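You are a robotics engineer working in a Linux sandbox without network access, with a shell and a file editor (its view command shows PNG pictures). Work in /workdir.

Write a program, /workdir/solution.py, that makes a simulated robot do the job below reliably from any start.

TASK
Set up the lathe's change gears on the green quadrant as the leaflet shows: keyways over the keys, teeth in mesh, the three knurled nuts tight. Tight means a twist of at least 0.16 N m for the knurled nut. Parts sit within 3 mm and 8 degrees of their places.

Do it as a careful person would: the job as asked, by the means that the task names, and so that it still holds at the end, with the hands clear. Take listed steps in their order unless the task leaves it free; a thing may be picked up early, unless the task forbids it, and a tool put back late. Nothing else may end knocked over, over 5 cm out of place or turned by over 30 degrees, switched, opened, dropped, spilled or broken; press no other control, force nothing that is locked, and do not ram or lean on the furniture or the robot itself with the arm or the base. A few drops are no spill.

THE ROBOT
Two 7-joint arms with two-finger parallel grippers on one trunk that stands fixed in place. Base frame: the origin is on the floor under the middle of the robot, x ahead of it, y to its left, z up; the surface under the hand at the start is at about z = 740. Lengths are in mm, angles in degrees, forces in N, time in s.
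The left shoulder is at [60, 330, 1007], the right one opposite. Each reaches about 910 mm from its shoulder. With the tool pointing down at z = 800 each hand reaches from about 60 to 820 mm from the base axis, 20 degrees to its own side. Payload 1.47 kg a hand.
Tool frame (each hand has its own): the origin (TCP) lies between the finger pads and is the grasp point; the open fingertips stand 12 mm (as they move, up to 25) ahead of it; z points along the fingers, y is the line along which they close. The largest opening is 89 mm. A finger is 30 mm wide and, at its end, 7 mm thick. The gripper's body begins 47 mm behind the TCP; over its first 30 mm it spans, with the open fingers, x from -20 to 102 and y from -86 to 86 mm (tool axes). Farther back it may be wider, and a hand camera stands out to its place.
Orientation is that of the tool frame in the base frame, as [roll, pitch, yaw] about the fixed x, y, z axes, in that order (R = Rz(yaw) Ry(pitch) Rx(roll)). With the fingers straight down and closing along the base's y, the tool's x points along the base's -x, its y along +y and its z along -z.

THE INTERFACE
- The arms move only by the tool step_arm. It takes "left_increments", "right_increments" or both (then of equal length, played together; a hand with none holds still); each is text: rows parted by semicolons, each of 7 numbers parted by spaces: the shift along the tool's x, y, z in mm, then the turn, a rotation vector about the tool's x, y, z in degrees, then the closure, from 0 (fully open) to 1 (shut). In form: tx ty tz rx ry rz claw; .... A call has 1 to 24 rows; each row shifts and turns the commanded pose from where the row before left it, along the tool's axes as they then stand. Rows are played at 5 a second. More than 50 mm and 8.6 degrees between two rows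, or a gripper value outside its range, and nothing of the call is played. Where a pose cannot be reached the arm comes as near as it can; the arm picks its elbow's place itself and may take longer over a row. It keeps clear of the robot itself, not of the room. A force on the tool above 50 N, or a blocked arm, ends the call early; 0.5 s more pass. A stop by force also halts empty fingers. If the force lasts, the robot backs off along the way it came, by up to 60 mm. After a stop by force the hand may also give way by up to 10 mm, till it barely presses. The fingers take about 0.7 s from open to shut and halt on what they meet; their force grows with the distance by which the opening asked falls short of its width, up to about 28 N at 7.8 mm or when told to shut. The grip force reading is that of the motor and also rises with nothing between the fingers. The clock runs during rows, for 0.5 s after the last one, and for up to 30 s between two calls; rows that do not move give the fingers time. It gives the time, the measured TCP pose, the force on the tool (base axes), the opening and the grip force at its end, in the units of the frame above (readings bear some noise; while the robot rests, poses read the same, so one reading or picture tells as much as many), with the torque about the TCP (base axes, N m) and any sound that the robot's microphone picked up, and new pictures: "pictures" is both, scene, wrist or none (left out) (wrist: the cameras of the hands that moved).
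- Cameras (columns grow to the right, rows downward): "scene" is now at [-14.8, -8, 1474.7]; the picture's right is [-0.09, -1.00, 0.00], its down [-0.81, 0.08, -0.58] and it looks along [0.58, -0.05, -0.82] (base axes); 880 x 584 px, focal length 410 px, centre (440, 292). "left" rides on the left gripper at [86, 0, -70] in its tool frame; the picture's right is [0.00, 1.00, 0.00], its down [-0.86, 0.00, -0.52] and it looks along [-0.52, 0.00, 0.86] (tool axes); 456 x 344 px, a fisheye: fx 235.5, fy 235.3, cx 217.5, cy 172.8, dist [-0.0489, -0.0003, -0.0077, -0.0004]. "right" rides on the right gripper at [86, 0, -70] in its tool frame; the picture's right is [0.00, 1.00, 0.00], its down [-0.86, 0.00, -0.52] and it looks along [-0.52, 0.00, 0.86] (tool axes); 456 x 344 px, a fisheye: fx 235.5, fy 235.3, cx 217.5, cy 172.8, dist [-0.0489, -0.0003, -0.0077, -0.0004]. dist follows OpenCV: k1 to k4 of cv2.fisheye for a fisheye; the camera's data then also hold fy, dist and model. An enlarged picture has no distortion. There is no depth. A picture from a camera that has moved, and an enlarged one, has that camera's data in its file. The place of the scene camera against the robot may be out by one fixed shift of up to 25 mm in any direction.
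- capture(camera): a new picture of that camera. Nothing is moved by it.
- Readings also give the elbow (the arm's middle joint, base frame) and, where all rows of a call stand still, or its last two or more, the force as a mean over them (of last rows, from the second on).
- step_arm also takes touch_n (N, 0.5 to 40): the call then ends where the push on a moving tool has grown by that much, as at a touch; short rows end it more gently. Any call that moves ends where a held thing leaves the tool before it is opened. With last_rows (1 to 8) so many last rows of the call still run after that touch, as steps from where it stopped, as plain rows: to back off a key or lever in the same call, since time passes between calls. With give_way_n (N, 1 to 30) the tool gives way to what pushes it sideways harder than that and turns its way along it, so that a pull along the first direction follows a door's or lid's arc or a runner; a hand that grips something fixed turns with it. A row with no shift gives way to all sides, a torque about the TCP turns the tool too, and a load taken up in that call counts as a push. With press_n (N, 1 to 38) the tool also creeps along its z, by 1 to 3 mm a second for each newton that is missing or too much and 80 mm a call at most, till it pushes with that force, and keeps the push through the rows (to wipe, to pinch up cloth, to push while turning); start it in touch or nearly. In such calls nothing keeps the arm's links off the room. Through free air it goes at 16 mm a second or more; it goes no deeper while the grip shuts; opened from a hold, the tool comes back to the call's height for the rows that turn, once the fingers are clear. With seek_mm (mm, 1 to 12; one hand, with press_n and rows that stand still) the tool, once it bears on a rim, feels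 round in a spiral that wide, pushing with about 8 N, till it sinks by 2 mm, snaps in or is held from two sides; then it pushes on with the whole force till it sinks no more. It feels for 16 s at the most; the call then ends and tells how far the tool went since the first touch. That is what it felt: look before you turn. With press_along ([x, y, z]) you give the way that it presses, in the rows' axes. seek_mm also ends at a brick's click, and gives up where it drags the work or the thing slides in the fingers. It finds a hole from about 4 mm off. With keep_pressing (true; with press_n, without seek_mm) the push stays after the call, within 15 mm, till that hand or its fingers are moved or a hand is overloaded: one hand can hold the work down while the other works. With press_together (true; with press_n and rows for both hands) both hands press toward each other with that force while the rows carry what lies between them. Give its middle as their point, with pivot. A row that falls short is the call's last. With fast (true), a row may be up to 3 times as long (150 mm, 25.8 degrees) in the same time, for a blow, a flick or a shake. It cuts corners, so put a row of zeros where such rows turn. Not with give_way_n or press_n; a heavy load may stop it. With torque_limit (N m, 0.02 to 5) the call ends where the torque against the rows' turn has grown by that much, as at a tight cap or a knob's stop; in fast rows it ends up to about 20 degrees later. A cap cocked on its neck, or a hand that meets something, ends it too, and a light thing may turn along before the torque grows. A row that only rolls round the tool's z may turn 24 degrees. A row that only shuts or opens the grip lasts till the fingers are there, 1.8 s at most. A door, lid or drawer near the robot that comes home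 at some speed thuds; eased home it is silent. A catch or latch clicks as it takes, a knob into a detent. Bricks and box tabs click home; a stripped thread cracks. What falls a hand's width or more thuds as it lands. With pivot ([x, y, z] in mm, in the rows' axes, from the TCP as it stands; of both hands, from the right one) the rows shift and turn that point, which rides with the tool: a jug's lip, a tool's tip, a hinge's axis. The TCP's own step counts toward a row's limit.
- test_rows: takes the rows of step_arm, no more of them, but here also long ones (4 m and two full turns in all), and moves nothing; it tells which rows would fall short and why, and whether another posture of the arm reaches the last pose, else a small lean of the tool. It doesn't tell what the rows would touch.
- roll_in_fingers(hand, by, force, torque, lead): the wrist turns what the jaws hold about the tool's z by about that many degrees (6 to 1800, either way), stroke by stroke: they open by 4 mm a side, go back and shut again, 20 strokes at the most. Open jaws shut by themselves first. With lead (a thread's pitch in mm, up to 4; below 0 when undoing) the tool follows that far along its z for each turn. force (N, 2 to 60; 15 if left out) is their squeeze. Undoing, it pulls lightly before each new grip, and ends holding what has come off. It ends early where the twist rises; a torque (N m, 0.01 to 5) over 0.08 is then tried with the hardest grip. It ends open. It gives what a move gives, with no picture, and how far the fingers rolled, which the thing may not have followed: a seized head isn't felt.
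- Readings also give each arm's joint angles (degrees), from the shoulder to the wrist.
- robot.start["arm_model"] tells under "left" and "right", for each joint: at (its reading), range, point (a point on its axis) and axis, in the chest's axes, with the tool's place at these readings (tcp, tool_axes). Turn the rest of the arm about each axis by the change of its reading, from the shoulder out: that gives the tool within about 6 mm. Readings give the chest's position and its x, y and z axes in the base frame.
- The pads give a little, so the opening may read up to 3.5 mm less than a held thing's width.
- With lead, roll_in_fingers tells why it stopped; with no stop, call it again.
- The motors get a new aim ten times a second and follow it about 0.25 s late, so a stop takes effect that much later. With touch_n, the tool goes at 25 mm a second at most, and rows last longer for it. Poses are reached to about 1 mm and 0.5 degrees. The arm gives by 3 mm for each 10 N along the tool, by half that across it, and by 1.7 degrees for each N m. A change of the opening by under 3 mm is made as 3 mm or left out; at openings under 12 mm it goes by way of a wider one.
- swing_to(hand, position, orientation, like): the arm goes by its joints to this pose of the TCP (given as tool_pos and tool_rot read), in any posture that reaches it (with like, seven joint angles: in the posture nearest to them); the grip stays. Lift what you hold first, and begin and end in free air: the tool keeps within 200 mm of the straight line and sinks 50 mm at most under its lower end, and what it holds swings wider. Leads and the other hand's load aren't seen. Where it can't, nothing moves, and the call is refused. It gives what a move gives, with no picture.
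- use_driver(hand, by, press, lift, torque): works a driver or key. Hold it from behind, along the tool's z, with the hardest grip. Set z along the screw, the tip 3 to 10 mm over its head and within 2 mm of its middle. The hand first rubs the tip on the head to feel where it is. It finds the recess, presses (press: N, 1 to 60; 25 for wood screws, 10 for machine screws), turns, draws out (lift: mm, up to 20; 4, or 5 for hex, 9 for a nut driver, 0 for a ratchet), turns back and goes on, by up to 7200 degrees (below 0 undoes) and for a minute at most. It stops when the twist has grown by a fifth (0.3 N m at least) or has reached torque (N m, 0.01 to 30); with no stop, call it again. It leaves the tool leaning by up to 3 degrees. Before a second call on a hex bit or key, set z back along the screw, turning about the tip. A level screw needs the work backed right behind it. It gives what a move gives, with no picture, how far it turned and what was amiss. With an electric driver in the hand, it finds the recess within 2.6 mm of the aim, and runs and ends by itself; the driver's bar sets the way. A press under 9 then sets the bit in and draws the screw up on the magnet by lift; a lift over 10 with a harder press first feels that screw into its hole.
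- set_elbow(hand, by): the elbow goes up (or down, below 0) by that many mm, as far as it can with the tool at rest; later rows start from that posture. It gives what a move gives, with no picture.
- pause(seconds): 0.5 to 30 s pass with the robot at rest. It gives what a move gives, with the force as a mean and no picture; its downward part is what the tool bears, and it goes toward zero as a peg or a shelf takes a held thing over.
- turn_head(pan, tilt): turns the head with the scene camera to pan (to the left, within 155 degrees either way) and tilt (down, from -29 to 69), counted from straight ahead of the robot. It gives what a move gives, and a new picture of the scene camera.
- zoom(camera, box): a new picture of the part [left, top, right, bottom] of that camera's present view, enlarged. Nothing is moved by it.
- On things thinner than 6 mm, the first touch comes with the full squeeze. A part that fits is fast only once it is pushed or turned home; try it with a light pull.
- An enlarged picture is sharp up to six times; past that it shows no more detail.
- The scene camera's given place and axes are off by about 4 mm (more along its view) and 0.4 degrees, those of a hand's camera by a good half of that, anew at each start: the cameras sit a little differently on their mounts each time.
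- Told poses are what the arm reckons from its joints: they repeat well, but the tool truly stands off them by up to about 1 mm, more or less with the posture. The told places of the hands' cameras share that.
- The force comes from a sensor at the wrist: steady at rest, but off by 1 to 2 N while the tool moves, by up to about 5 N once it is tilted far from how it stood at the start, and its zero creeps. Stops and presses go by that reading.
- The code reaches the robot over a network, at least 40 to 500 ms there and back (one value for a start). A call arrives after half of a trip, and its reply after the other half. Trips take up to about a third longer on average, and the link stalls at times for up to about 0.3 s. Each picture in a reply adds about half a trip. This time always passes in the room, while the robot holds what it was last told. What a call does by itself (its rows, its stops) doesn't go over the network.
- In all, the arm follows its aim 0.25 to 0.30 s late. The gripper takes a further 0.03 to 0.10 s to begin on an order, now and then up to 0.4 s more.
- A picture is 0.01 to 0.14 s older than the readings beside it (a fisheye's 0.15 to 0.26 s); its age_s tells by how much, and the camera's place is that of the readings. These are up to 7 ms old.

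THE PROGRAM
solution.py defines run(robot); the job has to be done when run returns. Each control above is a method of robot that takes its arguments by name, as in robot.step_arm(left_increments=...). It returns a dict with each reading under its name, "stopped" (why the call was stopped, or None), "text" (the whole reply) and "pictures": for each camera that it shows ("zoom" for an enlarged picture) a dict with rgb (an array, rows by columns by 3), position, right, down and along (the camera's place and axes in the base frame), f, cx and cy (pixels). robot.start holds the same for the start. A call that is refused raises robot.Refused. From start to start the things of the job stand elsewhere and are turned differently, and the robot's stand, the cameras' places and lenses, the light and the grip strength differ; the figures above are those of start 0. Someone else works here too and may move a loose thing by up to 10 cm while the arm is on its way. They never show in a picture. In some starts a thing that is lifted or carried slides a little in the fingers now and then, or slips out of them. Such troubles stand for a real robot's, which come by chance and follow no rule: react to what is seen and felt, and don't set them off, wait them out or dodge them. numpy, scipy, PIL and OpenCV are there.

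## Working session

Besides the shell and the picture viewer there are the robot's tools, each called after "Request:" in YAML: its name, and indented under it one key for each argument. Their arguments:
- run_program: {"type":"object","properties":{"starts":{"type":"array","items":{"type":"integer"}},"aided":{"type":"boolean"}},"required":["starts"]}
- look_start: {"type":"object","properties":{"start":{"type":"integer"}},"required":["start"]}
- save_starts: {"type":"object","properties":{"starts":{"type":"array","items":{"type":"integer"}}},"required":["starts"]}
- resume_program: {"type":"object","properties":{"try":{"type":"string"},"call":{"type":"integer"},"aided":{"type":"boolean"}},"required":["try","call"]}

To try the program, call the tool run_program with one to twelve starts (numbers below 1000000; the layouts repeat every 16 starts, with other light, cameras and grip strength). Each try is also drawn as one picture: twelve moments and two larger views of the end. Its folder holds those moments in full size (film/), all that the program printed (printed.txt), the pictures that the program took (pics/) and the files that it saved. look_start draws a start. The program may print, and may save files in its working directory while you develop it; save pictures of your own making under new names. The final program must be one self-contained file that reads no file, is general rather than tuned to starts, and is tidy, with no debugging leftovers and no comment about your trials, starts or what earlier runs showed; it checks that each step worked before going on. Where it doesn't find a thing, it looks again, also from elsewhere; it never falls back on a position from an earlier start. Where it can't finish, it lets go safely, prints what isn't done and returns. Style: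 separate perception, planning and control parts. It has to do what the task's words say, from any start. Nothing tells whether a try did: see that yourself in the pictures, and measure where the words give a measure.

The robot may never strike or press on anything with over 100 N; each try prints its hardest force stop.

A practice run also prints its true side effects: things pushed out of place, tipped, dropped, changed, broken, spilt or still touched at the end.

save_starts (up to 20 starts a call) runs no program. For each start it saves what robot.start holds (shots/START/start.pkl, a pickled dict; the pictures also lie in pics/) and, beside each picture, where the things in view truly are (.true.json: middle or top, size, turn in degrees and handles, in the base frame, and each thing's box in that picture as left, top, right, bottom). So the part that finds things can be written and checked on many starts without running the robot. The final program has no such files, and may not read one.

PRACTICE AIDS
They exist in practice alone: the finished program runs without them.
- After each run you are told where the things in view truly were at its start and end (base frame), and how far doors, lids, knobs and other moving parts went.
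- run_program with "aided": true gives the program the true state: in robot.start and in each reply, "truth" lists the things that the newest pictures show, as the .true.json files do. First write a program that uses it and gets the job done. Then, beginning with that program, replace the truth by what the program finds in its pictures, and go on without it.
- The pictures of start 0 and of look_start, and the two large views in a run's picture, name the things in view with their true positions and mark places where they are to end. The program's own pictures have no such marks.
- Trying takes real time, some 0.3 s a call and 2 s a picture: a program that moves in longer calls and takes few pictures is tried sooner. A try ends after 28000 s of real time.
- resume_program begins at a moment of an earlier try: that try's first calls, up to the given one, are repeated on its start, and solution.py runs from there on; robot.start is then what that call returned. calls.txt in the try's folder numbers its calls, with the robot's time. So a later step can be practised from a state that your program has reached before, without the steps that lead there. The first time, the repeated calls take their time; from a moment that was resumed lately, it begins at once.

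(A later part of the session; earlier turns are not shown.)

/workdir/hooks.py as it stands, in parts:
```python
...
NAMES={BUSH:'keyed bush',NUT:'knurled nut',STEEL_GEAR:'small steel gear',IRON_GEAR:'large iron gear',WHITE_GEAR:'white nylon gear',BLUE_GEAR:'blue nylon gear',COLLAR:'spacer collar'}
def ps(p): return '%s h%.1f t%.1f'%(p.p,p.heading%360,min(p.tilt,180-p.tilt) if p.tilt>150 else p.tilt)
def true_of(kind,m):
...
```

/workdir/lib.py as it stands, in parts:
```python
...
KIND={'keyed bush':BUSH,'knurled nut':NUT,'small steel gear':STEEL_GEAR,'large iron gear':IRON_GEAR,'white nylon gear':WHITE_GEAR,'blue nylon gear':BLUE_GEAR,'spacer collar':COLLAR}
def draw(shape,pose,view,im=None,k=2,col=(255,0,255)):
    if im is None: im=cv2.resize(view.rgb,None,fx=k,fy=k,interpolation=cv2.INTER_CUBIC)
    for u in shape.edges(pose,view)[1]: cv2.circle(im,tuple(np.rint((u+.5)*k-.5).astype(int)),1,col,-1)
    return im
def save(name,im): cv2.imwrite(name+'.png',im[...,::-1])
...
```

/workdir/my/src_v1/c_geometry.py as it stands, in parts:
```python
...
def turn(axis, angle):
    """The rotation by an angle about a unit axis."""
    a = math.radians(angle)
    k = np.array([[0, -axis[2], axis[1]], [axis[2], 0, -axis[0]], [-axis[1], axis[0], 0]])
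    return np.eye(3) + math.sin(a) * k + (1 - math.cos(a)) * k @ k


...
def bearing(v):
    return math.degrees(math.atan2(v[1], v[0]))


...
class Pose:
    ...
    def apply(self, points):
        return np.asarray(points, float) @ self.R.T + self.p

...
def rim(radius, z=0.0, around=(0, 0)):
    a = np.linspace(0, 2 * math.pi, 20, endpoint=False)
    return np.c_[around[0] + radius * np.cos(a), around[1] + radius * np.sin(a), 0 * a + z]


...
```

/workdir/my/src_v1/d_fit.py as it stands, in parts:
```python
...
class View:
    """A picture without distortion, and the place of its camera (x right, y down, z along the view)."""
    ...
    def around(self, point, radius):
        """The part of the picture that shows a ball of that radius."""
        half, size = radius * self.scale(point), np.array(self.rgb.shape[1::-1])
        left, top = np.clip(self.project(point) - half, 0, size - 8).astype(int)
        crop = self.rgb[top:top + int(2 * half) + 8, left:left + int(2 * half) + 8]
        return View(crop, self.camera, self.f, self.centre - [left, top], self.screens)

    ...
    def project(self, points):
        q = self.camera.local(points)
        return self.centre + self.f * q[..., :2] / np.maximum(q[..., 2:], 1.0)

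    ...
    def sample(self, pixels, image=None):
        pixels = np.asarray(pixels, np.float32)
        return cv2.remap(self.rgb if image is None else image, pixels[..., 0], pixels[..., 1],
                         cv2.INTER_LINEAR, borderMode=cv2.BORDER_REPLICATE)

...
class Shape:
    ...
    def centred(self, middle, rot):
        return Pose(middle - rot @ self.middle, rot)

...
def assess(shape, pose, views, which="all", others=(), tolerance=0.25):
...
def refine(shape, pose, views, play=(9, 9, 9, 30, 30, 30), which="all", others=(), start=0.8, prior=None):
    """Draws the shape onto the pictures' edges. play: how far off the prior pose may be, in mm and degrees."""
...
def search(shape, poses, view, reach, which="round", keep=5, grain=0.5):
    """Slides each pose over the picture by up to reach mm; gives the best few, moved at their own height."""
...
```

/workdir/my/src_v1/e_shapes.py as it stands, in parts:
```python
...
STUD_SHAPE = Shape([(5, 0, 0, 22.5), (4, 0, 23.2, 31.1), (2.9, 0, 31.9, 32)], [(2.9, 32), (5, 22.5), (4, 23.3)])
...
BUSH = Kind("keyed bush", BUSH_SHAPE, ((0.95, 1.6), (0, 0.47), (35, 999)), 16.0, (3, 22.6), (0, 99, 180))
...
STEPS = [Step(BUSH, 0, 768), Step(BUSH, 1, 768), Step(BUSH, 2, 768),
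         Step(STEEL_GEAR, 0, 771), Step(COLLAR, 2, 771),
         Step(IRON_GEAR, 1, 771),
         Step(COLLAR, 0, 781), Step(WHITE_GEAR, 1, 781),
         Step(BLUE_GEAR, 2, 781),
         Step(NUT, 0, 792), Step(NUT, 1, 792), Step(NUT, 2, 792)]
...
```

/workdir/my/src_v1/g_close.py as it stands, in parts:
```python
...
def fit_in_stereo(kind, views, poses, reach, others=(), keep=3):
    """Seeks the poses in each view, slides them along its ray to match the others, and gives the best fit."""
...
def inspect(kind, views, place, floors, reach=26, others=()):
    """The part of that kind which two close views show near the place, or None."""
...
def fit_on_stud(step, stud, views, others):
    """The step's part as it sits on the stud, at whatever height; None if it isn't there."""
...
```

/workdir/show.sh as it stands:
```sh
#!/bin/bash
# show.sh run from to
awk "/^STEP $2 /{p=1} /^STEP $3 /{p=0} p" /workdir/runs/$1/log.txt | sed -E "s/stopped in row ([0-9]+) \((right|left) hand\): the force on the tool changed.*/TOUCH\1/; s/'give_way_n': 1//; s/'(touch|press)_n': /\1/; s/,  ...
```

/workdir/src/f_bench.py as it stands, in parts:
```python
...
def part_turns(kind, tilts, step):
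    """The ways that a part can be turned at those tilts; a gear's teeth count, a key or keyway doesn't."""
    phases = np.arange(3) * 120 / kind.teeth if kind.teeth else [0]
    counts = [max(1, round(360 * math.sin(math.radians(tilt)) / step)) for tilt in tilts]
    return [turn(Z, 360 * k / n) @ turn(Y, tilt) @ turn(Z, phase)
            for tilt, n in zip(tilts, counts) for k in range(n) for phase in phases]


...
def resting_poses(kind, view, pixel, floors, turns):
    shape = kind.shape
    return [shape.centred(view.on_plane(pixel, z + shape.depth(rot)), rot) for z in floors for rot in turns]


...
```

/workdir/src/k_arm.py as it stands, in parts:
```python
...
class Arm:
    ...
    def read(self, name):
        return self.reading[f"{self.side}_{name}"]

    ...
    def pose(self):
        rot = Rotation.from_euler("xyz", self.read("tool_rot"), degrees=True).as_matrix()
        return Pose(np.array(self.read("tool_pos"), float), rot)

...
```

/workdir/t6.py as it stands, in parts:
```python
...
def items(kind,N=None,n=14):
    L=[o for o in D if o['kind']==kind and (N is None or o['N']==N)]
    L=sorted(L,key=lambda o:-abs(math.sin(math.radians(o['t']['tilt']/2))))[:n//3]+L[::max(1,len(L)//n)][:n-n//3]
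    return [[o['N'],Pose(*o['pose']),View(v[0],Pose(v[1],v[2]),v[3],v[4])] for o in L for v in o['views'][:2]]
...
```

```bash
cd /workdir && python3 - <<'E'
import cv2,numpy as np,glob
ims=[cv2.imread(f) for f in ['runs/019_start4/f014_on.jpg','runs/019_start4/f015_on.jpg','runs/019_start9/f037_insp.jpg']]
cv2.imwrite('my/a.png',np.vstack([cv2.resize(i,None,fx=.75,fy=.75) for i in ims]))
E
grep -v "^    #" runs/019_start9/log.txt | cut -c1-130 | grep -v survey | sed -n '55,90p'; grep "^    #" runs/019_start9/log.txt | awk '{print}' | grep " r " | cut -c1-90 | sed -n 1,14p
```

```text
SETBACK the part isn't where it was seen < persist do_again do do bring examine
  on_stud 0.5s f040_on None
STEP 2 keyed bush on stud 3 call 202
  inspect 0.7s keyed bush [ 590.7 -120.8  780. ] f041_insp [ 591.1 -121.8  767. ] h181.1 t0.1 q0.52 TRUE d[ 2.1 -1.8 -1. ] h180 t0
SETBACK the part isn't where it was seen < persist do_again do do bring examine
  on_stud 0.4s f042_on None
STEP 2 keyed bush on stud 3 call 220
  inspect 3.3s keyed bush [ 506.  -464.8  752. ] f043_insp None
SETBACK the part isn't where it was seen < persist do_again do do bring examine
  on_stud 0.4s f044_on None
STEP 2 keyed bush on stud 3 call 263
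  inspect 3.1s keyed bush [ 576.9 -661.2  749.6] f045_insp None
SETBACK the part isn't where it was seen < persist do_again do do bring examine
  on_stud 0.4s f046_on None
STEP 2 keyed bush on stud 3 call 308
  inspect 0.9s keyed bush [ 587.2 -110.2  777.6] f047_insp [ 590.2 -120.4  768.6] h180.1 t0.4 q0.57 TRUE d[ 1.2 -0.4  0.6] h180 t0
SETBACK the part isn't where it was seen < persist do_again do do bring examine
  on_stud 0.5s f048_on None
STEP 2 keyed bush on stud 3 call 360
  inspect 3.3s keyed bush [ 591.2 -451.4  749.6] f049_insp None
SETBACK the part isn't where it was seen < persist do_again do do bring examine
  on_stud 0.6s f050_on None
STEP 2 keyed bush on stud 3 call 436
  inspect 0.6s keyed bush [589.1 -67.1 780. ] f051_insp [590.8 -77.2 767.3] h180.2 t0.0 q0.64 TRUE d[ 1.8 -0.2 -0.7] h181 t0
SETBACK the part isn't where it was seen < persist do_again do do bring examine
SETBACK keyed bush on stud 3: it failed 8 times < _run_code <module> run run work persist
END real 795s
    #3 11 r sw [ 494.7 -128.1 1039.7] h25.2 t0.2 e0.6 dq7 w 88.8 
    #4 15 r sw [ 429.9 -370.5 1060.1] h70.0 t0.1 e0.5 dq3 w 88.8 
    #47 98 r sw [ 647.5 -331.4  932.4] h209.5 t0.1 e0.6 dq1 w 88.8 
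    #48 100 r sw [ 676.3 -326.1  915.5] h180.0 t0.1 e0.7 dq0 w 88.8 
    #50 102 r sw [ 705.8 -371.6  845.9] h199.9 t0.3 e0.2 dq1 w 88.8 
    #52 103 r sw [ 664.3 -259.1  845.8] h199.8 t0.1 e0.5 dq0 w 88.8 
    #54 110 r sw [ 657.1 -332.3  840.9] h90.0 t0.0 e0.2 dq2 w 88.8 
    #56 114 r sw [ 655.7 -317.8  840.3] h269.9 t0.1 e0.8 dq1 w 88.8 
    #58 121 r sw [ 680.2 -252.8  916.2] h160.1 t0.1 e0.4 dq0 w 88.8 
    #60 128 r sw [ 712.1 -292.2  846.1] h200.2 t0.1 e0.4 dq0 w 88.8 
    #62 130 r sw [ 671.6 -181.   846.1] h200.0 t0.1 e1.3 dq1 w 88.8 
    #64 138 r sw [ 663.4 -254.4  841.1] h89.7 t0.2 e0.3 dq3 w 88.8 
    #66 143 r sw [ 660.8 -237.7  841.2] h270.1 t0.1 e0.2 dq1 w 88.8 
    #68 153 r sw [ 524.9 -106.6  846.3] h160.0 t0.3 e0.6 dq5 w 88.8 
```

View /workdir/my/a.png

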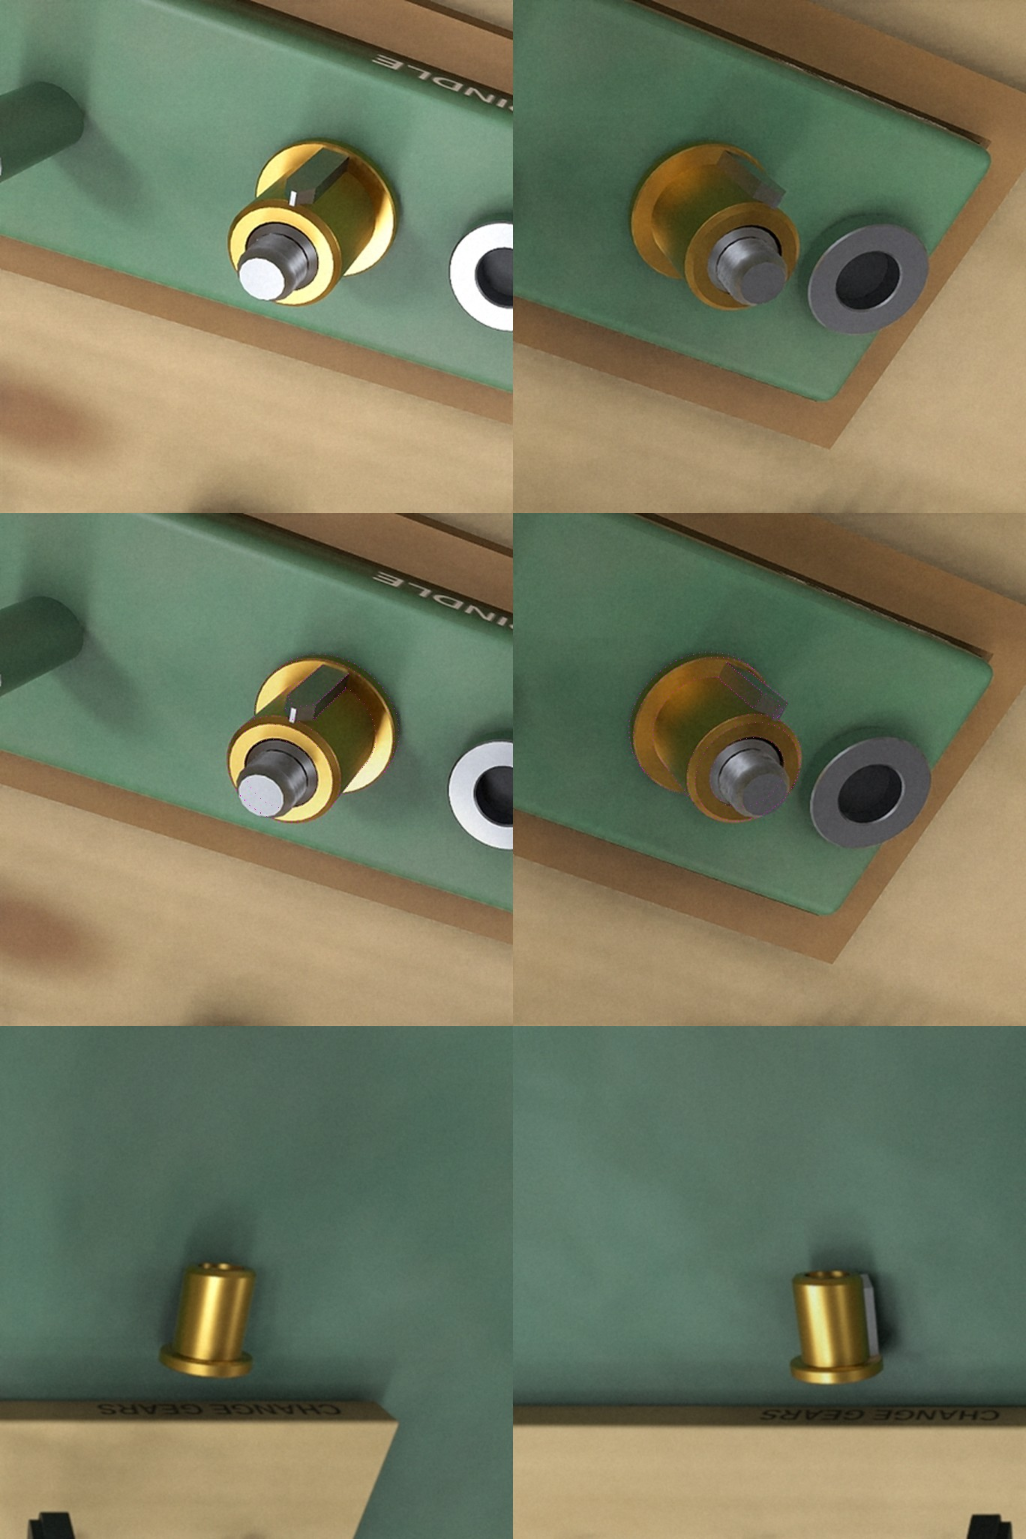

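```bash
cd /workdir && cat > rp.py <<'E'
exec(open('lib.py').read())
BYNAME={k.name:k for k in KIND.values()}
def load(f):
    d=pickle.load(open(f,'rb'))
    return [View(cv2.imdecode(v[0],1),Pose(v[1],v[2]),v[3],v[4],[(Pose(p,R),h) for p,R,h in v[5]]) for v in d['views']],d['data']
def ps(p): return '%s h%.1f t%.1f'%(p.p.round(1),p.heading%360,p.tilt)
def others_of(o):
    res=[]
    for h,(p,R) in o:
        st=[s for s in STEPS if s.stud==int(np.argmin([abs(0)]))]
        res.append((STUD_SHAPE,Pose(p,R)))
    return res
def replay(f):
    views,data=load(f)
    if f.endswith('insp.pkl'): return inspect(BYNAME[data[0]],views,data[1],data[2])
    if f.endswith('on.pkl'): return fit_on_stud(STEPS[data[0]],Pose(*data[1]),views,[])
E
cat > t22.py <<'E'
exec(open('rp.py').read())
_s=shows_colour
def shows_colour(kind,pose,views):
    shape=kind.shape
    points = pose.apply(np.concatenate([rim(kind.width / 2 - 1.5, z) for z in (shape.height / 2, shape.height)]))
    print('   colour',np.median(np.concatenate([v.sample(v.project(points)[None])[0] for v in views]), 0),ps(pose),'q%.2f'%assess(shape,pose,views,'round').quality); return _s(kind,pose,views)
for f in ['019_start4/f014_on','019_start4/f015_on','019_start4/f016_on','019_start9/f037_insp','019_start9/f030_insp','019_start9/f043_insp','019_start9/f045_insp','019_start9/f038_on','019_start9/f029_on']:
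    r=replay('runs/'+f+'.pkl'); print(f,r and ps(r.pose))
E
python3 t22.py
```

```text
   colour [96. 83. 64.] [588.5  23.3 768. ] h180.1 t0.3 q0.57
019_start4/f014_on None
   colour [92.5 75.  54. ] [588.6  23.2 767.6] h180.1 t0.2 q0.67
019_start4/f015_on None
   colour [100.   81.5  62. ] [588.4  23.  768.2] h180.1 t0.3 q0.66
019_start4/f016_on None
019_start9/f037_insp None
   colour [137.5 111.5  57. ] [ 738.6 -252.   752.1] h179.3 t97.5 q0.53
019_start9/f030_insp [ 738.6 -252.   752.1] h134.0 t97.5
019_start9/f043_insp None
019_start9/f045_insp None
019_start9/f038_on None
   colour [124.5 121.5  72. ] [591.3 -78.  768.2] h180.0 t0.4 q0.44
019_start9/f029_on [591.4 -78.1 768.5] h180.8 t0.3
```

```bash
cd /workdir && cat > t22.py <<'E'
exec(open('rp.py').read())
views,data=load('runs/019_start9/f037_insp.pkl'); print(data)
kind=BUSH; place,floors=data[1],data[2]
for v in views:
    turns=part_turns(kind,sorted({*kind.rests,18,36}),15)
    for p in search(kind.shape,resting_poses(kind,v,v.project(place),floors,turns),v,26,'round',7):
        f=refine(kind.shape,p,[v],(4,4,4,10,10,6),'round'); print(p.apply(kind.shape.middle).round(),round(p.tilt),round(bearing(p.axis)),'->',f.pose.apply(kind.shape.middle).round(),round(f.pose.tilt),round(bearing(f.pose.axis)),'%.2f %.1f'%(f.quality,f.evidence))
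fit=fit_in_stereo(kind,views,lambda v:resting_poses(kind,v,v.project(place),floors,turns),26,(),7); print(ps(fit.pose),fit.quality,fit.evidence)
R=turn(Z,188)@turn(Y,99); P=kind.shape.centred(np.array([489,83,749.]),R); f=refine(kind.shape,P,views,which='round'); print(ps(f.pose),f.pose.apply(kind.shape.middle),f.quality,f.evidence)
save('my/a',np.vstack([np.hstack([draw(kind.shape,p,v.around(place,28),k=2.5)[:500,:500] for v in views]) for p in(fit.pose,f.pose)]))
E
python3 t22.py
```

```text
('keyed bush', array([489.04,  81.27, 749.55]), [740.0])
[488.  84. 750.] 99 180 -> [489.  85. 746.] 99 178 0.46 45.5
[486.  81. 755.] 18 -103 -> [487.  82. 753.] 19 -103 0.16 -36.1
[485.  81. 755.] 18 -51 -> [486.  82. 751.] 19 -46 0.15 -43.5
[488.  82. 750.] 99 165 -> [488.  82. 749.] 101 168 0.24 -15.7
[484.  78. 756.] 36 -77 -> [485.  79. 753.] 37 -73 0.12 -52.6
[491.  94. 750.] 99 75 -> [491.  94. 749.] 98 74 0.14 -39.8
[493.  95. 750.] 99 60 -> [492.  93. 754.] 99 59 0.17 -30.8
[490.  82. 750.] 99 180 -> [491.  81. 747.] 98 178 0.50 55.6
[486.  86. 755.] 18 51 -> [486.  86. 755.] 17 52 0.17 -36.3
[488.  89. 750.] 99 90 -> [489.  88. 748.] 97 91 0.16 -38.5
[484.  90. 756.] 36 51 -> [485.  89. 754.] 35 53 0.16 -40.0
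[489.  85. 756.] 36 0 -> [489.  84. 755.] 42 -7 0.19 -33.4
[486.  90. 756.] 36 77 -> [489.  86. 747.] 37 71 0.16 -42.1
[489.  86. 750.] 99 -165 -> [489.  87. 750.] 101 -169 0.23 -17.2
[501.   82.7 752.8] h359.4 t98.6 0.24655640752475344 -15.04437128178189
[501.5  83.9 750.6] h6.4 t99.3 [489.7   82.66 748.62] 0.19411856103384004 -28.95857355724474
```

View /workdir/my/a.png

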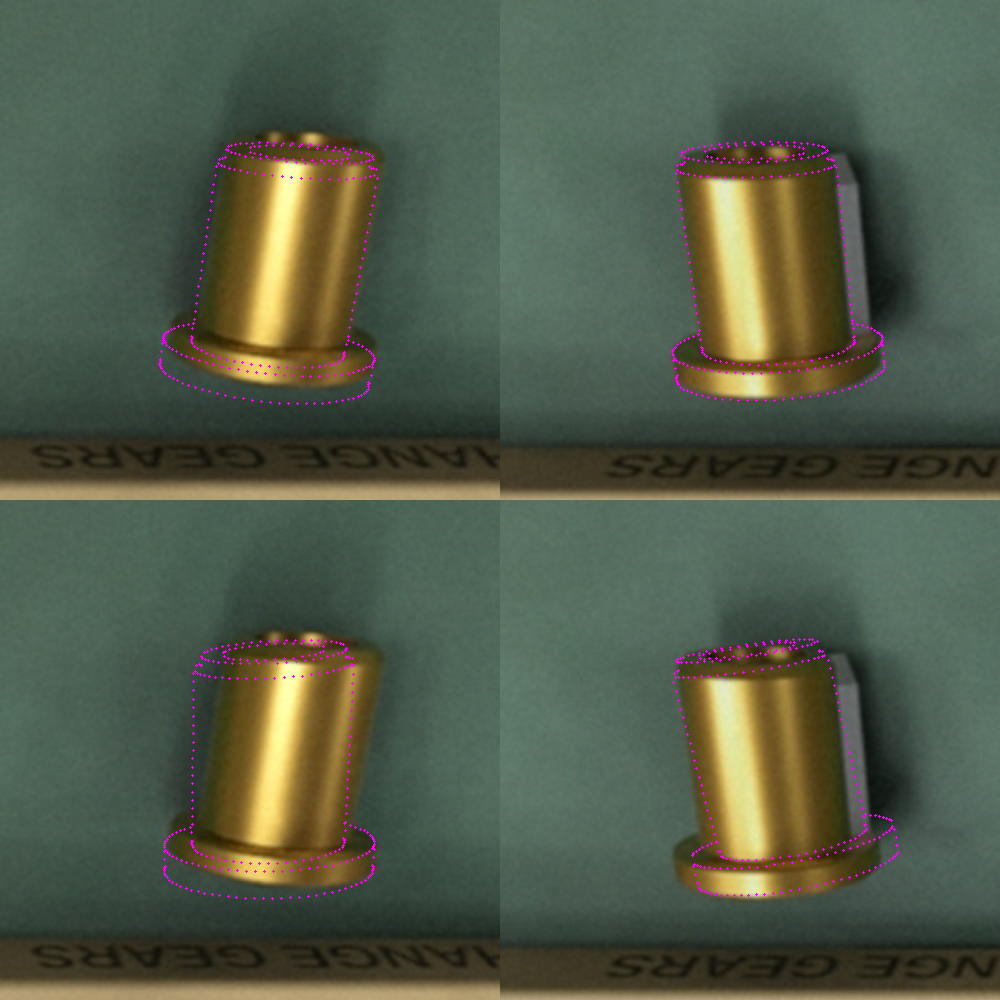

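```bash
cd /workdir && grep "^    #" runs/019_start9/log.txt | sed -E 's/\[ +/[/; s/ +/ /g' | awk '{y=$6+0; if (y<-400 && $7+0<900) print}' | cut -c1-110 | head -30; grep survey runs/019_start9/log.txt | tail -22 | sed -E 's/.*t0.0 //' | tr '|' '\n' | grep "keyed" | sort | uniq -c | head -20; ls runs/019_start9/pics | grep scene.png | head -3
```

```text
 #246 408 r sw [505.5 -405.3 832. ] h179.8 t0.3 e0.7 dq1 w 88.8 
 #248 409 r sw [505.3 -525.4 831.3] h179.9 t0.1 e1.1 dq1 w 88.8 
 #290 453 r sw [557.8 -574.1 889.7] h239.8 t14.9 e0.8 dq0 w 88.8 
 #291 454 r 3r [557.7 -575.3 877.7] h240.4 t14.9 F [-0.4, 0.0, 0.1] Mz 0.02 w 88.8 el -308 j7 91 
 #293 456 r sw [661.5 -634.2 878.1] h240.0 t15.0 e0.5 dq0 w 88.8 
 #419 612 r sw [652.7 -478. 830.2] h220.0 t0.2 e0.7 dq1 w 88.8 
      1  keyed bus [ 580 -664  750] t98 s0.32 
      1  keyed bus [ 581 -665  750] t99 s0.32 
      1  keyed bus [ 589 -121  780] t0 s0.46 
      5  keyed bus [ 591 -121  780] t1 s0.58 
      1  keyed bus [ 628 -467  750] t94 s0.27
      1  keyed bus [ 644 -495  750] t88 s0.39 
      1  keyed bus [483  88 752] t171 s0.29
      1  keyed bus [488  81 750] t105 s0.23 
      1  keyed bus [488  83 752] t176 s0.24
      1  keyed bus [489  81 750] t98 s0.36 
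      2  keyed bus [489  81 750] t98 s0.37 
      1  keyed bus [489  83 750] t99 s0.37 
      1  keyed bus [489  83 750] t99 s0.38 
      1  keyed bus [490  84 750] t100 s0.31
      1  keyed bus [587 -81 778] t100 s0.21
      1  keyed bus [589 -77 780] t2 s0.33
      1  keyed bus [590 -78 780] t3 s0.30
      4  keyed bus [591 -77 780] t1 s0.58 
      1  keyed bus [591 -77 780] t1 s0.59 
      1 keyed bus [ 585 -108  778] t99 s0.68 
000_scene.png
007_scene.png
008_scene.png
```

View /workdir/runs/019_start9/film.png

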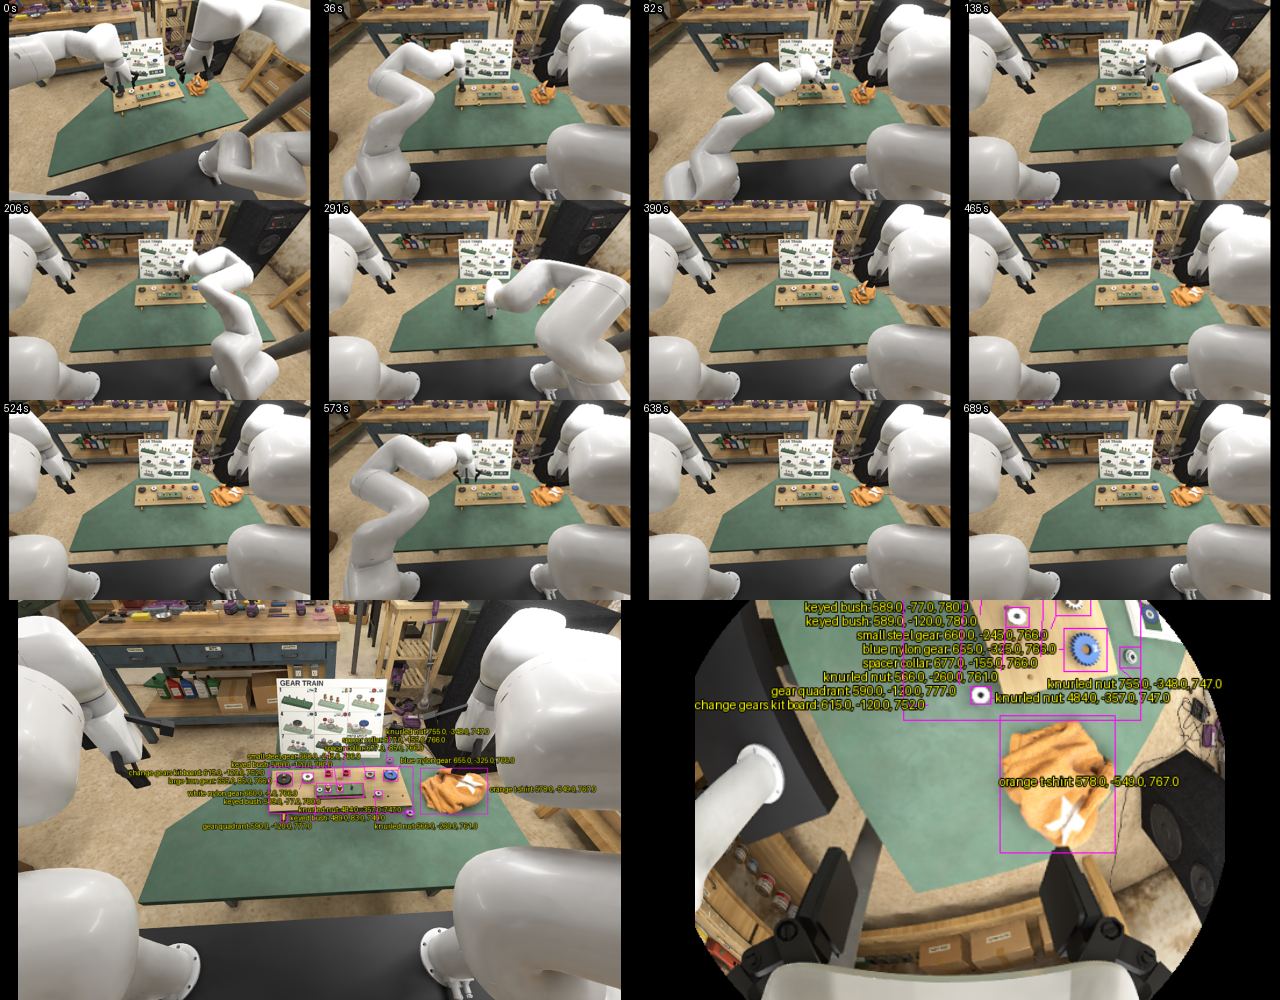

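```bash
cd /workdir && python3 - <<'E'
import json,glob
for s in (9,4,0):
    T=json.load(open(f'shots/{s}/pics/000_scene.true.json'))['things']
    print([{k:v for k,v in t.items() if k in('name','centre','size','foot_top_z')} for t in T if 'shirt' in t['name']])
E
ls runs/019_start9/pics | sed -n '1,400p' | awk -F_ '$1>235 && $1<310' | grep png | tr '\n' ' '; ./show.sh 019_start9 2 3 100 | awk '/#24[3-9]|#25[01]|#28[6-9]|#29[0-6]/'
```

```text
[{'name': 'orange t-shirt', 'centre': [584.0, -522.0, 777.0]}]
[{'name': 'orange t-shirt', 'centre': [584.0, -422.0, 777.0]}]
[{'name': 'orange t-shirt', 'centre': [534.0, -422.0, 777.0]}]
237_zoom.png 241_scene.png 242_zoom.png 243_zoom.png 244_zoom.png 245_zoom.png 246_zoom.png 247_zoom.png 250_zoom.png 252_zoom.png 255_scene.png 256_zoom.png 257_zoom.png 258_zoom.png 259_zoom.png 260_zoom.png 261_zoom.png 262_scene.png 263_zoom.png 264_zoom.png 265_zoom.png 266_zoom.png 267_zoom.png 268_zoom.png 269_zoom.png 270_zoom.png 271_zoom.png 272_zoom.png 273_zoom.png 274_zoom.png 275_zoom.png 276_zoom.png 277_zoom.png 279_zoom.png 281_zoom.png 285_scene.png 286_zoom.png 287_zoom.png 288_zoom.png 289_zoom.png 290_zoom.png 291_zoom.png 294_zoom.png 296_zoom.png 299_scene.png 300_zoom.png 301_zoom.png 302_zoom.png 303_zoom.png 304_zoom.png 305_zoom.png 306_scene.png 307_zoom.png 308_zoom.png 309_zoom.png #246 408 r sw [ 505.5 -405.3 832. ] h179.8 t0.3 e0.7 dq1 w 88.8 
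#248 409 r sw [ 505.3 -525.4 831.3] h179.9 t0.1 e1.1 dq1 w 88.8 
#250 418 r sw [ 438. -389.1 1033. ] h40.4 t0.2 e1.2 dq3 w 88.8 
#251 419 r sw [ 429.7 -370.4 1060.4] h70.2 t0.2 e0.6 dq1 w 88.8 
#289 451 r sw [ 540.1 -544.7 902.9] h267.2 t12.9 e1.1 dq1 w 88.8 
#290 453 r sw [ 557.8 -574.1 889.7] h239.8 t14.9 e0.8 dq0 w 88.8 
#291 454 r 3r [ 557.7 -575.3 877.7] h240.4 t14.9 F [-0.4, 0.0, 0.1] Mz 0.02 w 88.8 el -308 j7 91 
#293 456 r sw [ 661.5 -634.2 878.1] h240.0 t15.0 e0.5 dq0 w 88.8 
#295 463 r sw [ 512.6 -463.9 994.6] h2.0 t5.3 e0.6 dq1 w 88.8 
#296 465 r sw [ 430.3 -369.6 1059.7] h69.9 t0.2 e0.6 dq3 w 88.8 
```

```bash
cd /workdir && python3 - <<'E'
import cv2,numpy as np,json
P='runs/019_start9/pics/'
row=[]
for n in (7,241,255,285,299):
    im=cv2.imread(P+'%03d_scene.png'%n); row.append(cv2.resize(im[215:355,560:720],None,fx=2,fy=2,interpolation=cv2.INTER_CUBIC))
    try:
        T=json.load(open(P+'%03d_scene.true.json'%n))['things']; print(n,[t['centre'] for t in T if 'shirt' in t['name']])
    except Exception as e: print(n,e)
a=np.hstack(row); b=np.hstack([cv2.imread(P+'%d_zoom.png'%n) for n in(250,252,294)]); b=cv2.resize(b,(a.shape[1],b.shape[0]*a.shape[1]//b.shape[1]))
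cv2.imwrite('my/a.png',np.vstack([a,b]))
E
```

```text
7 [Errno 2] No such file or directory: 'runs/019_start9/pics/007_scene.true.json'
241 [Errno 2] No such file or directory: 'runs/019_start9/pics/241_scene.true.json'
255 [Errno 2] No such file or directory: 'runs/019_start9/pics/255_scene.true.json'
285 [Errno 2] No such file or directory: 'runs/019_start9/pics/285_scene.true.json'
299 [Errno 2] No such file or directory: 'runs/019_start9/pics/299_scene.true.json'
```

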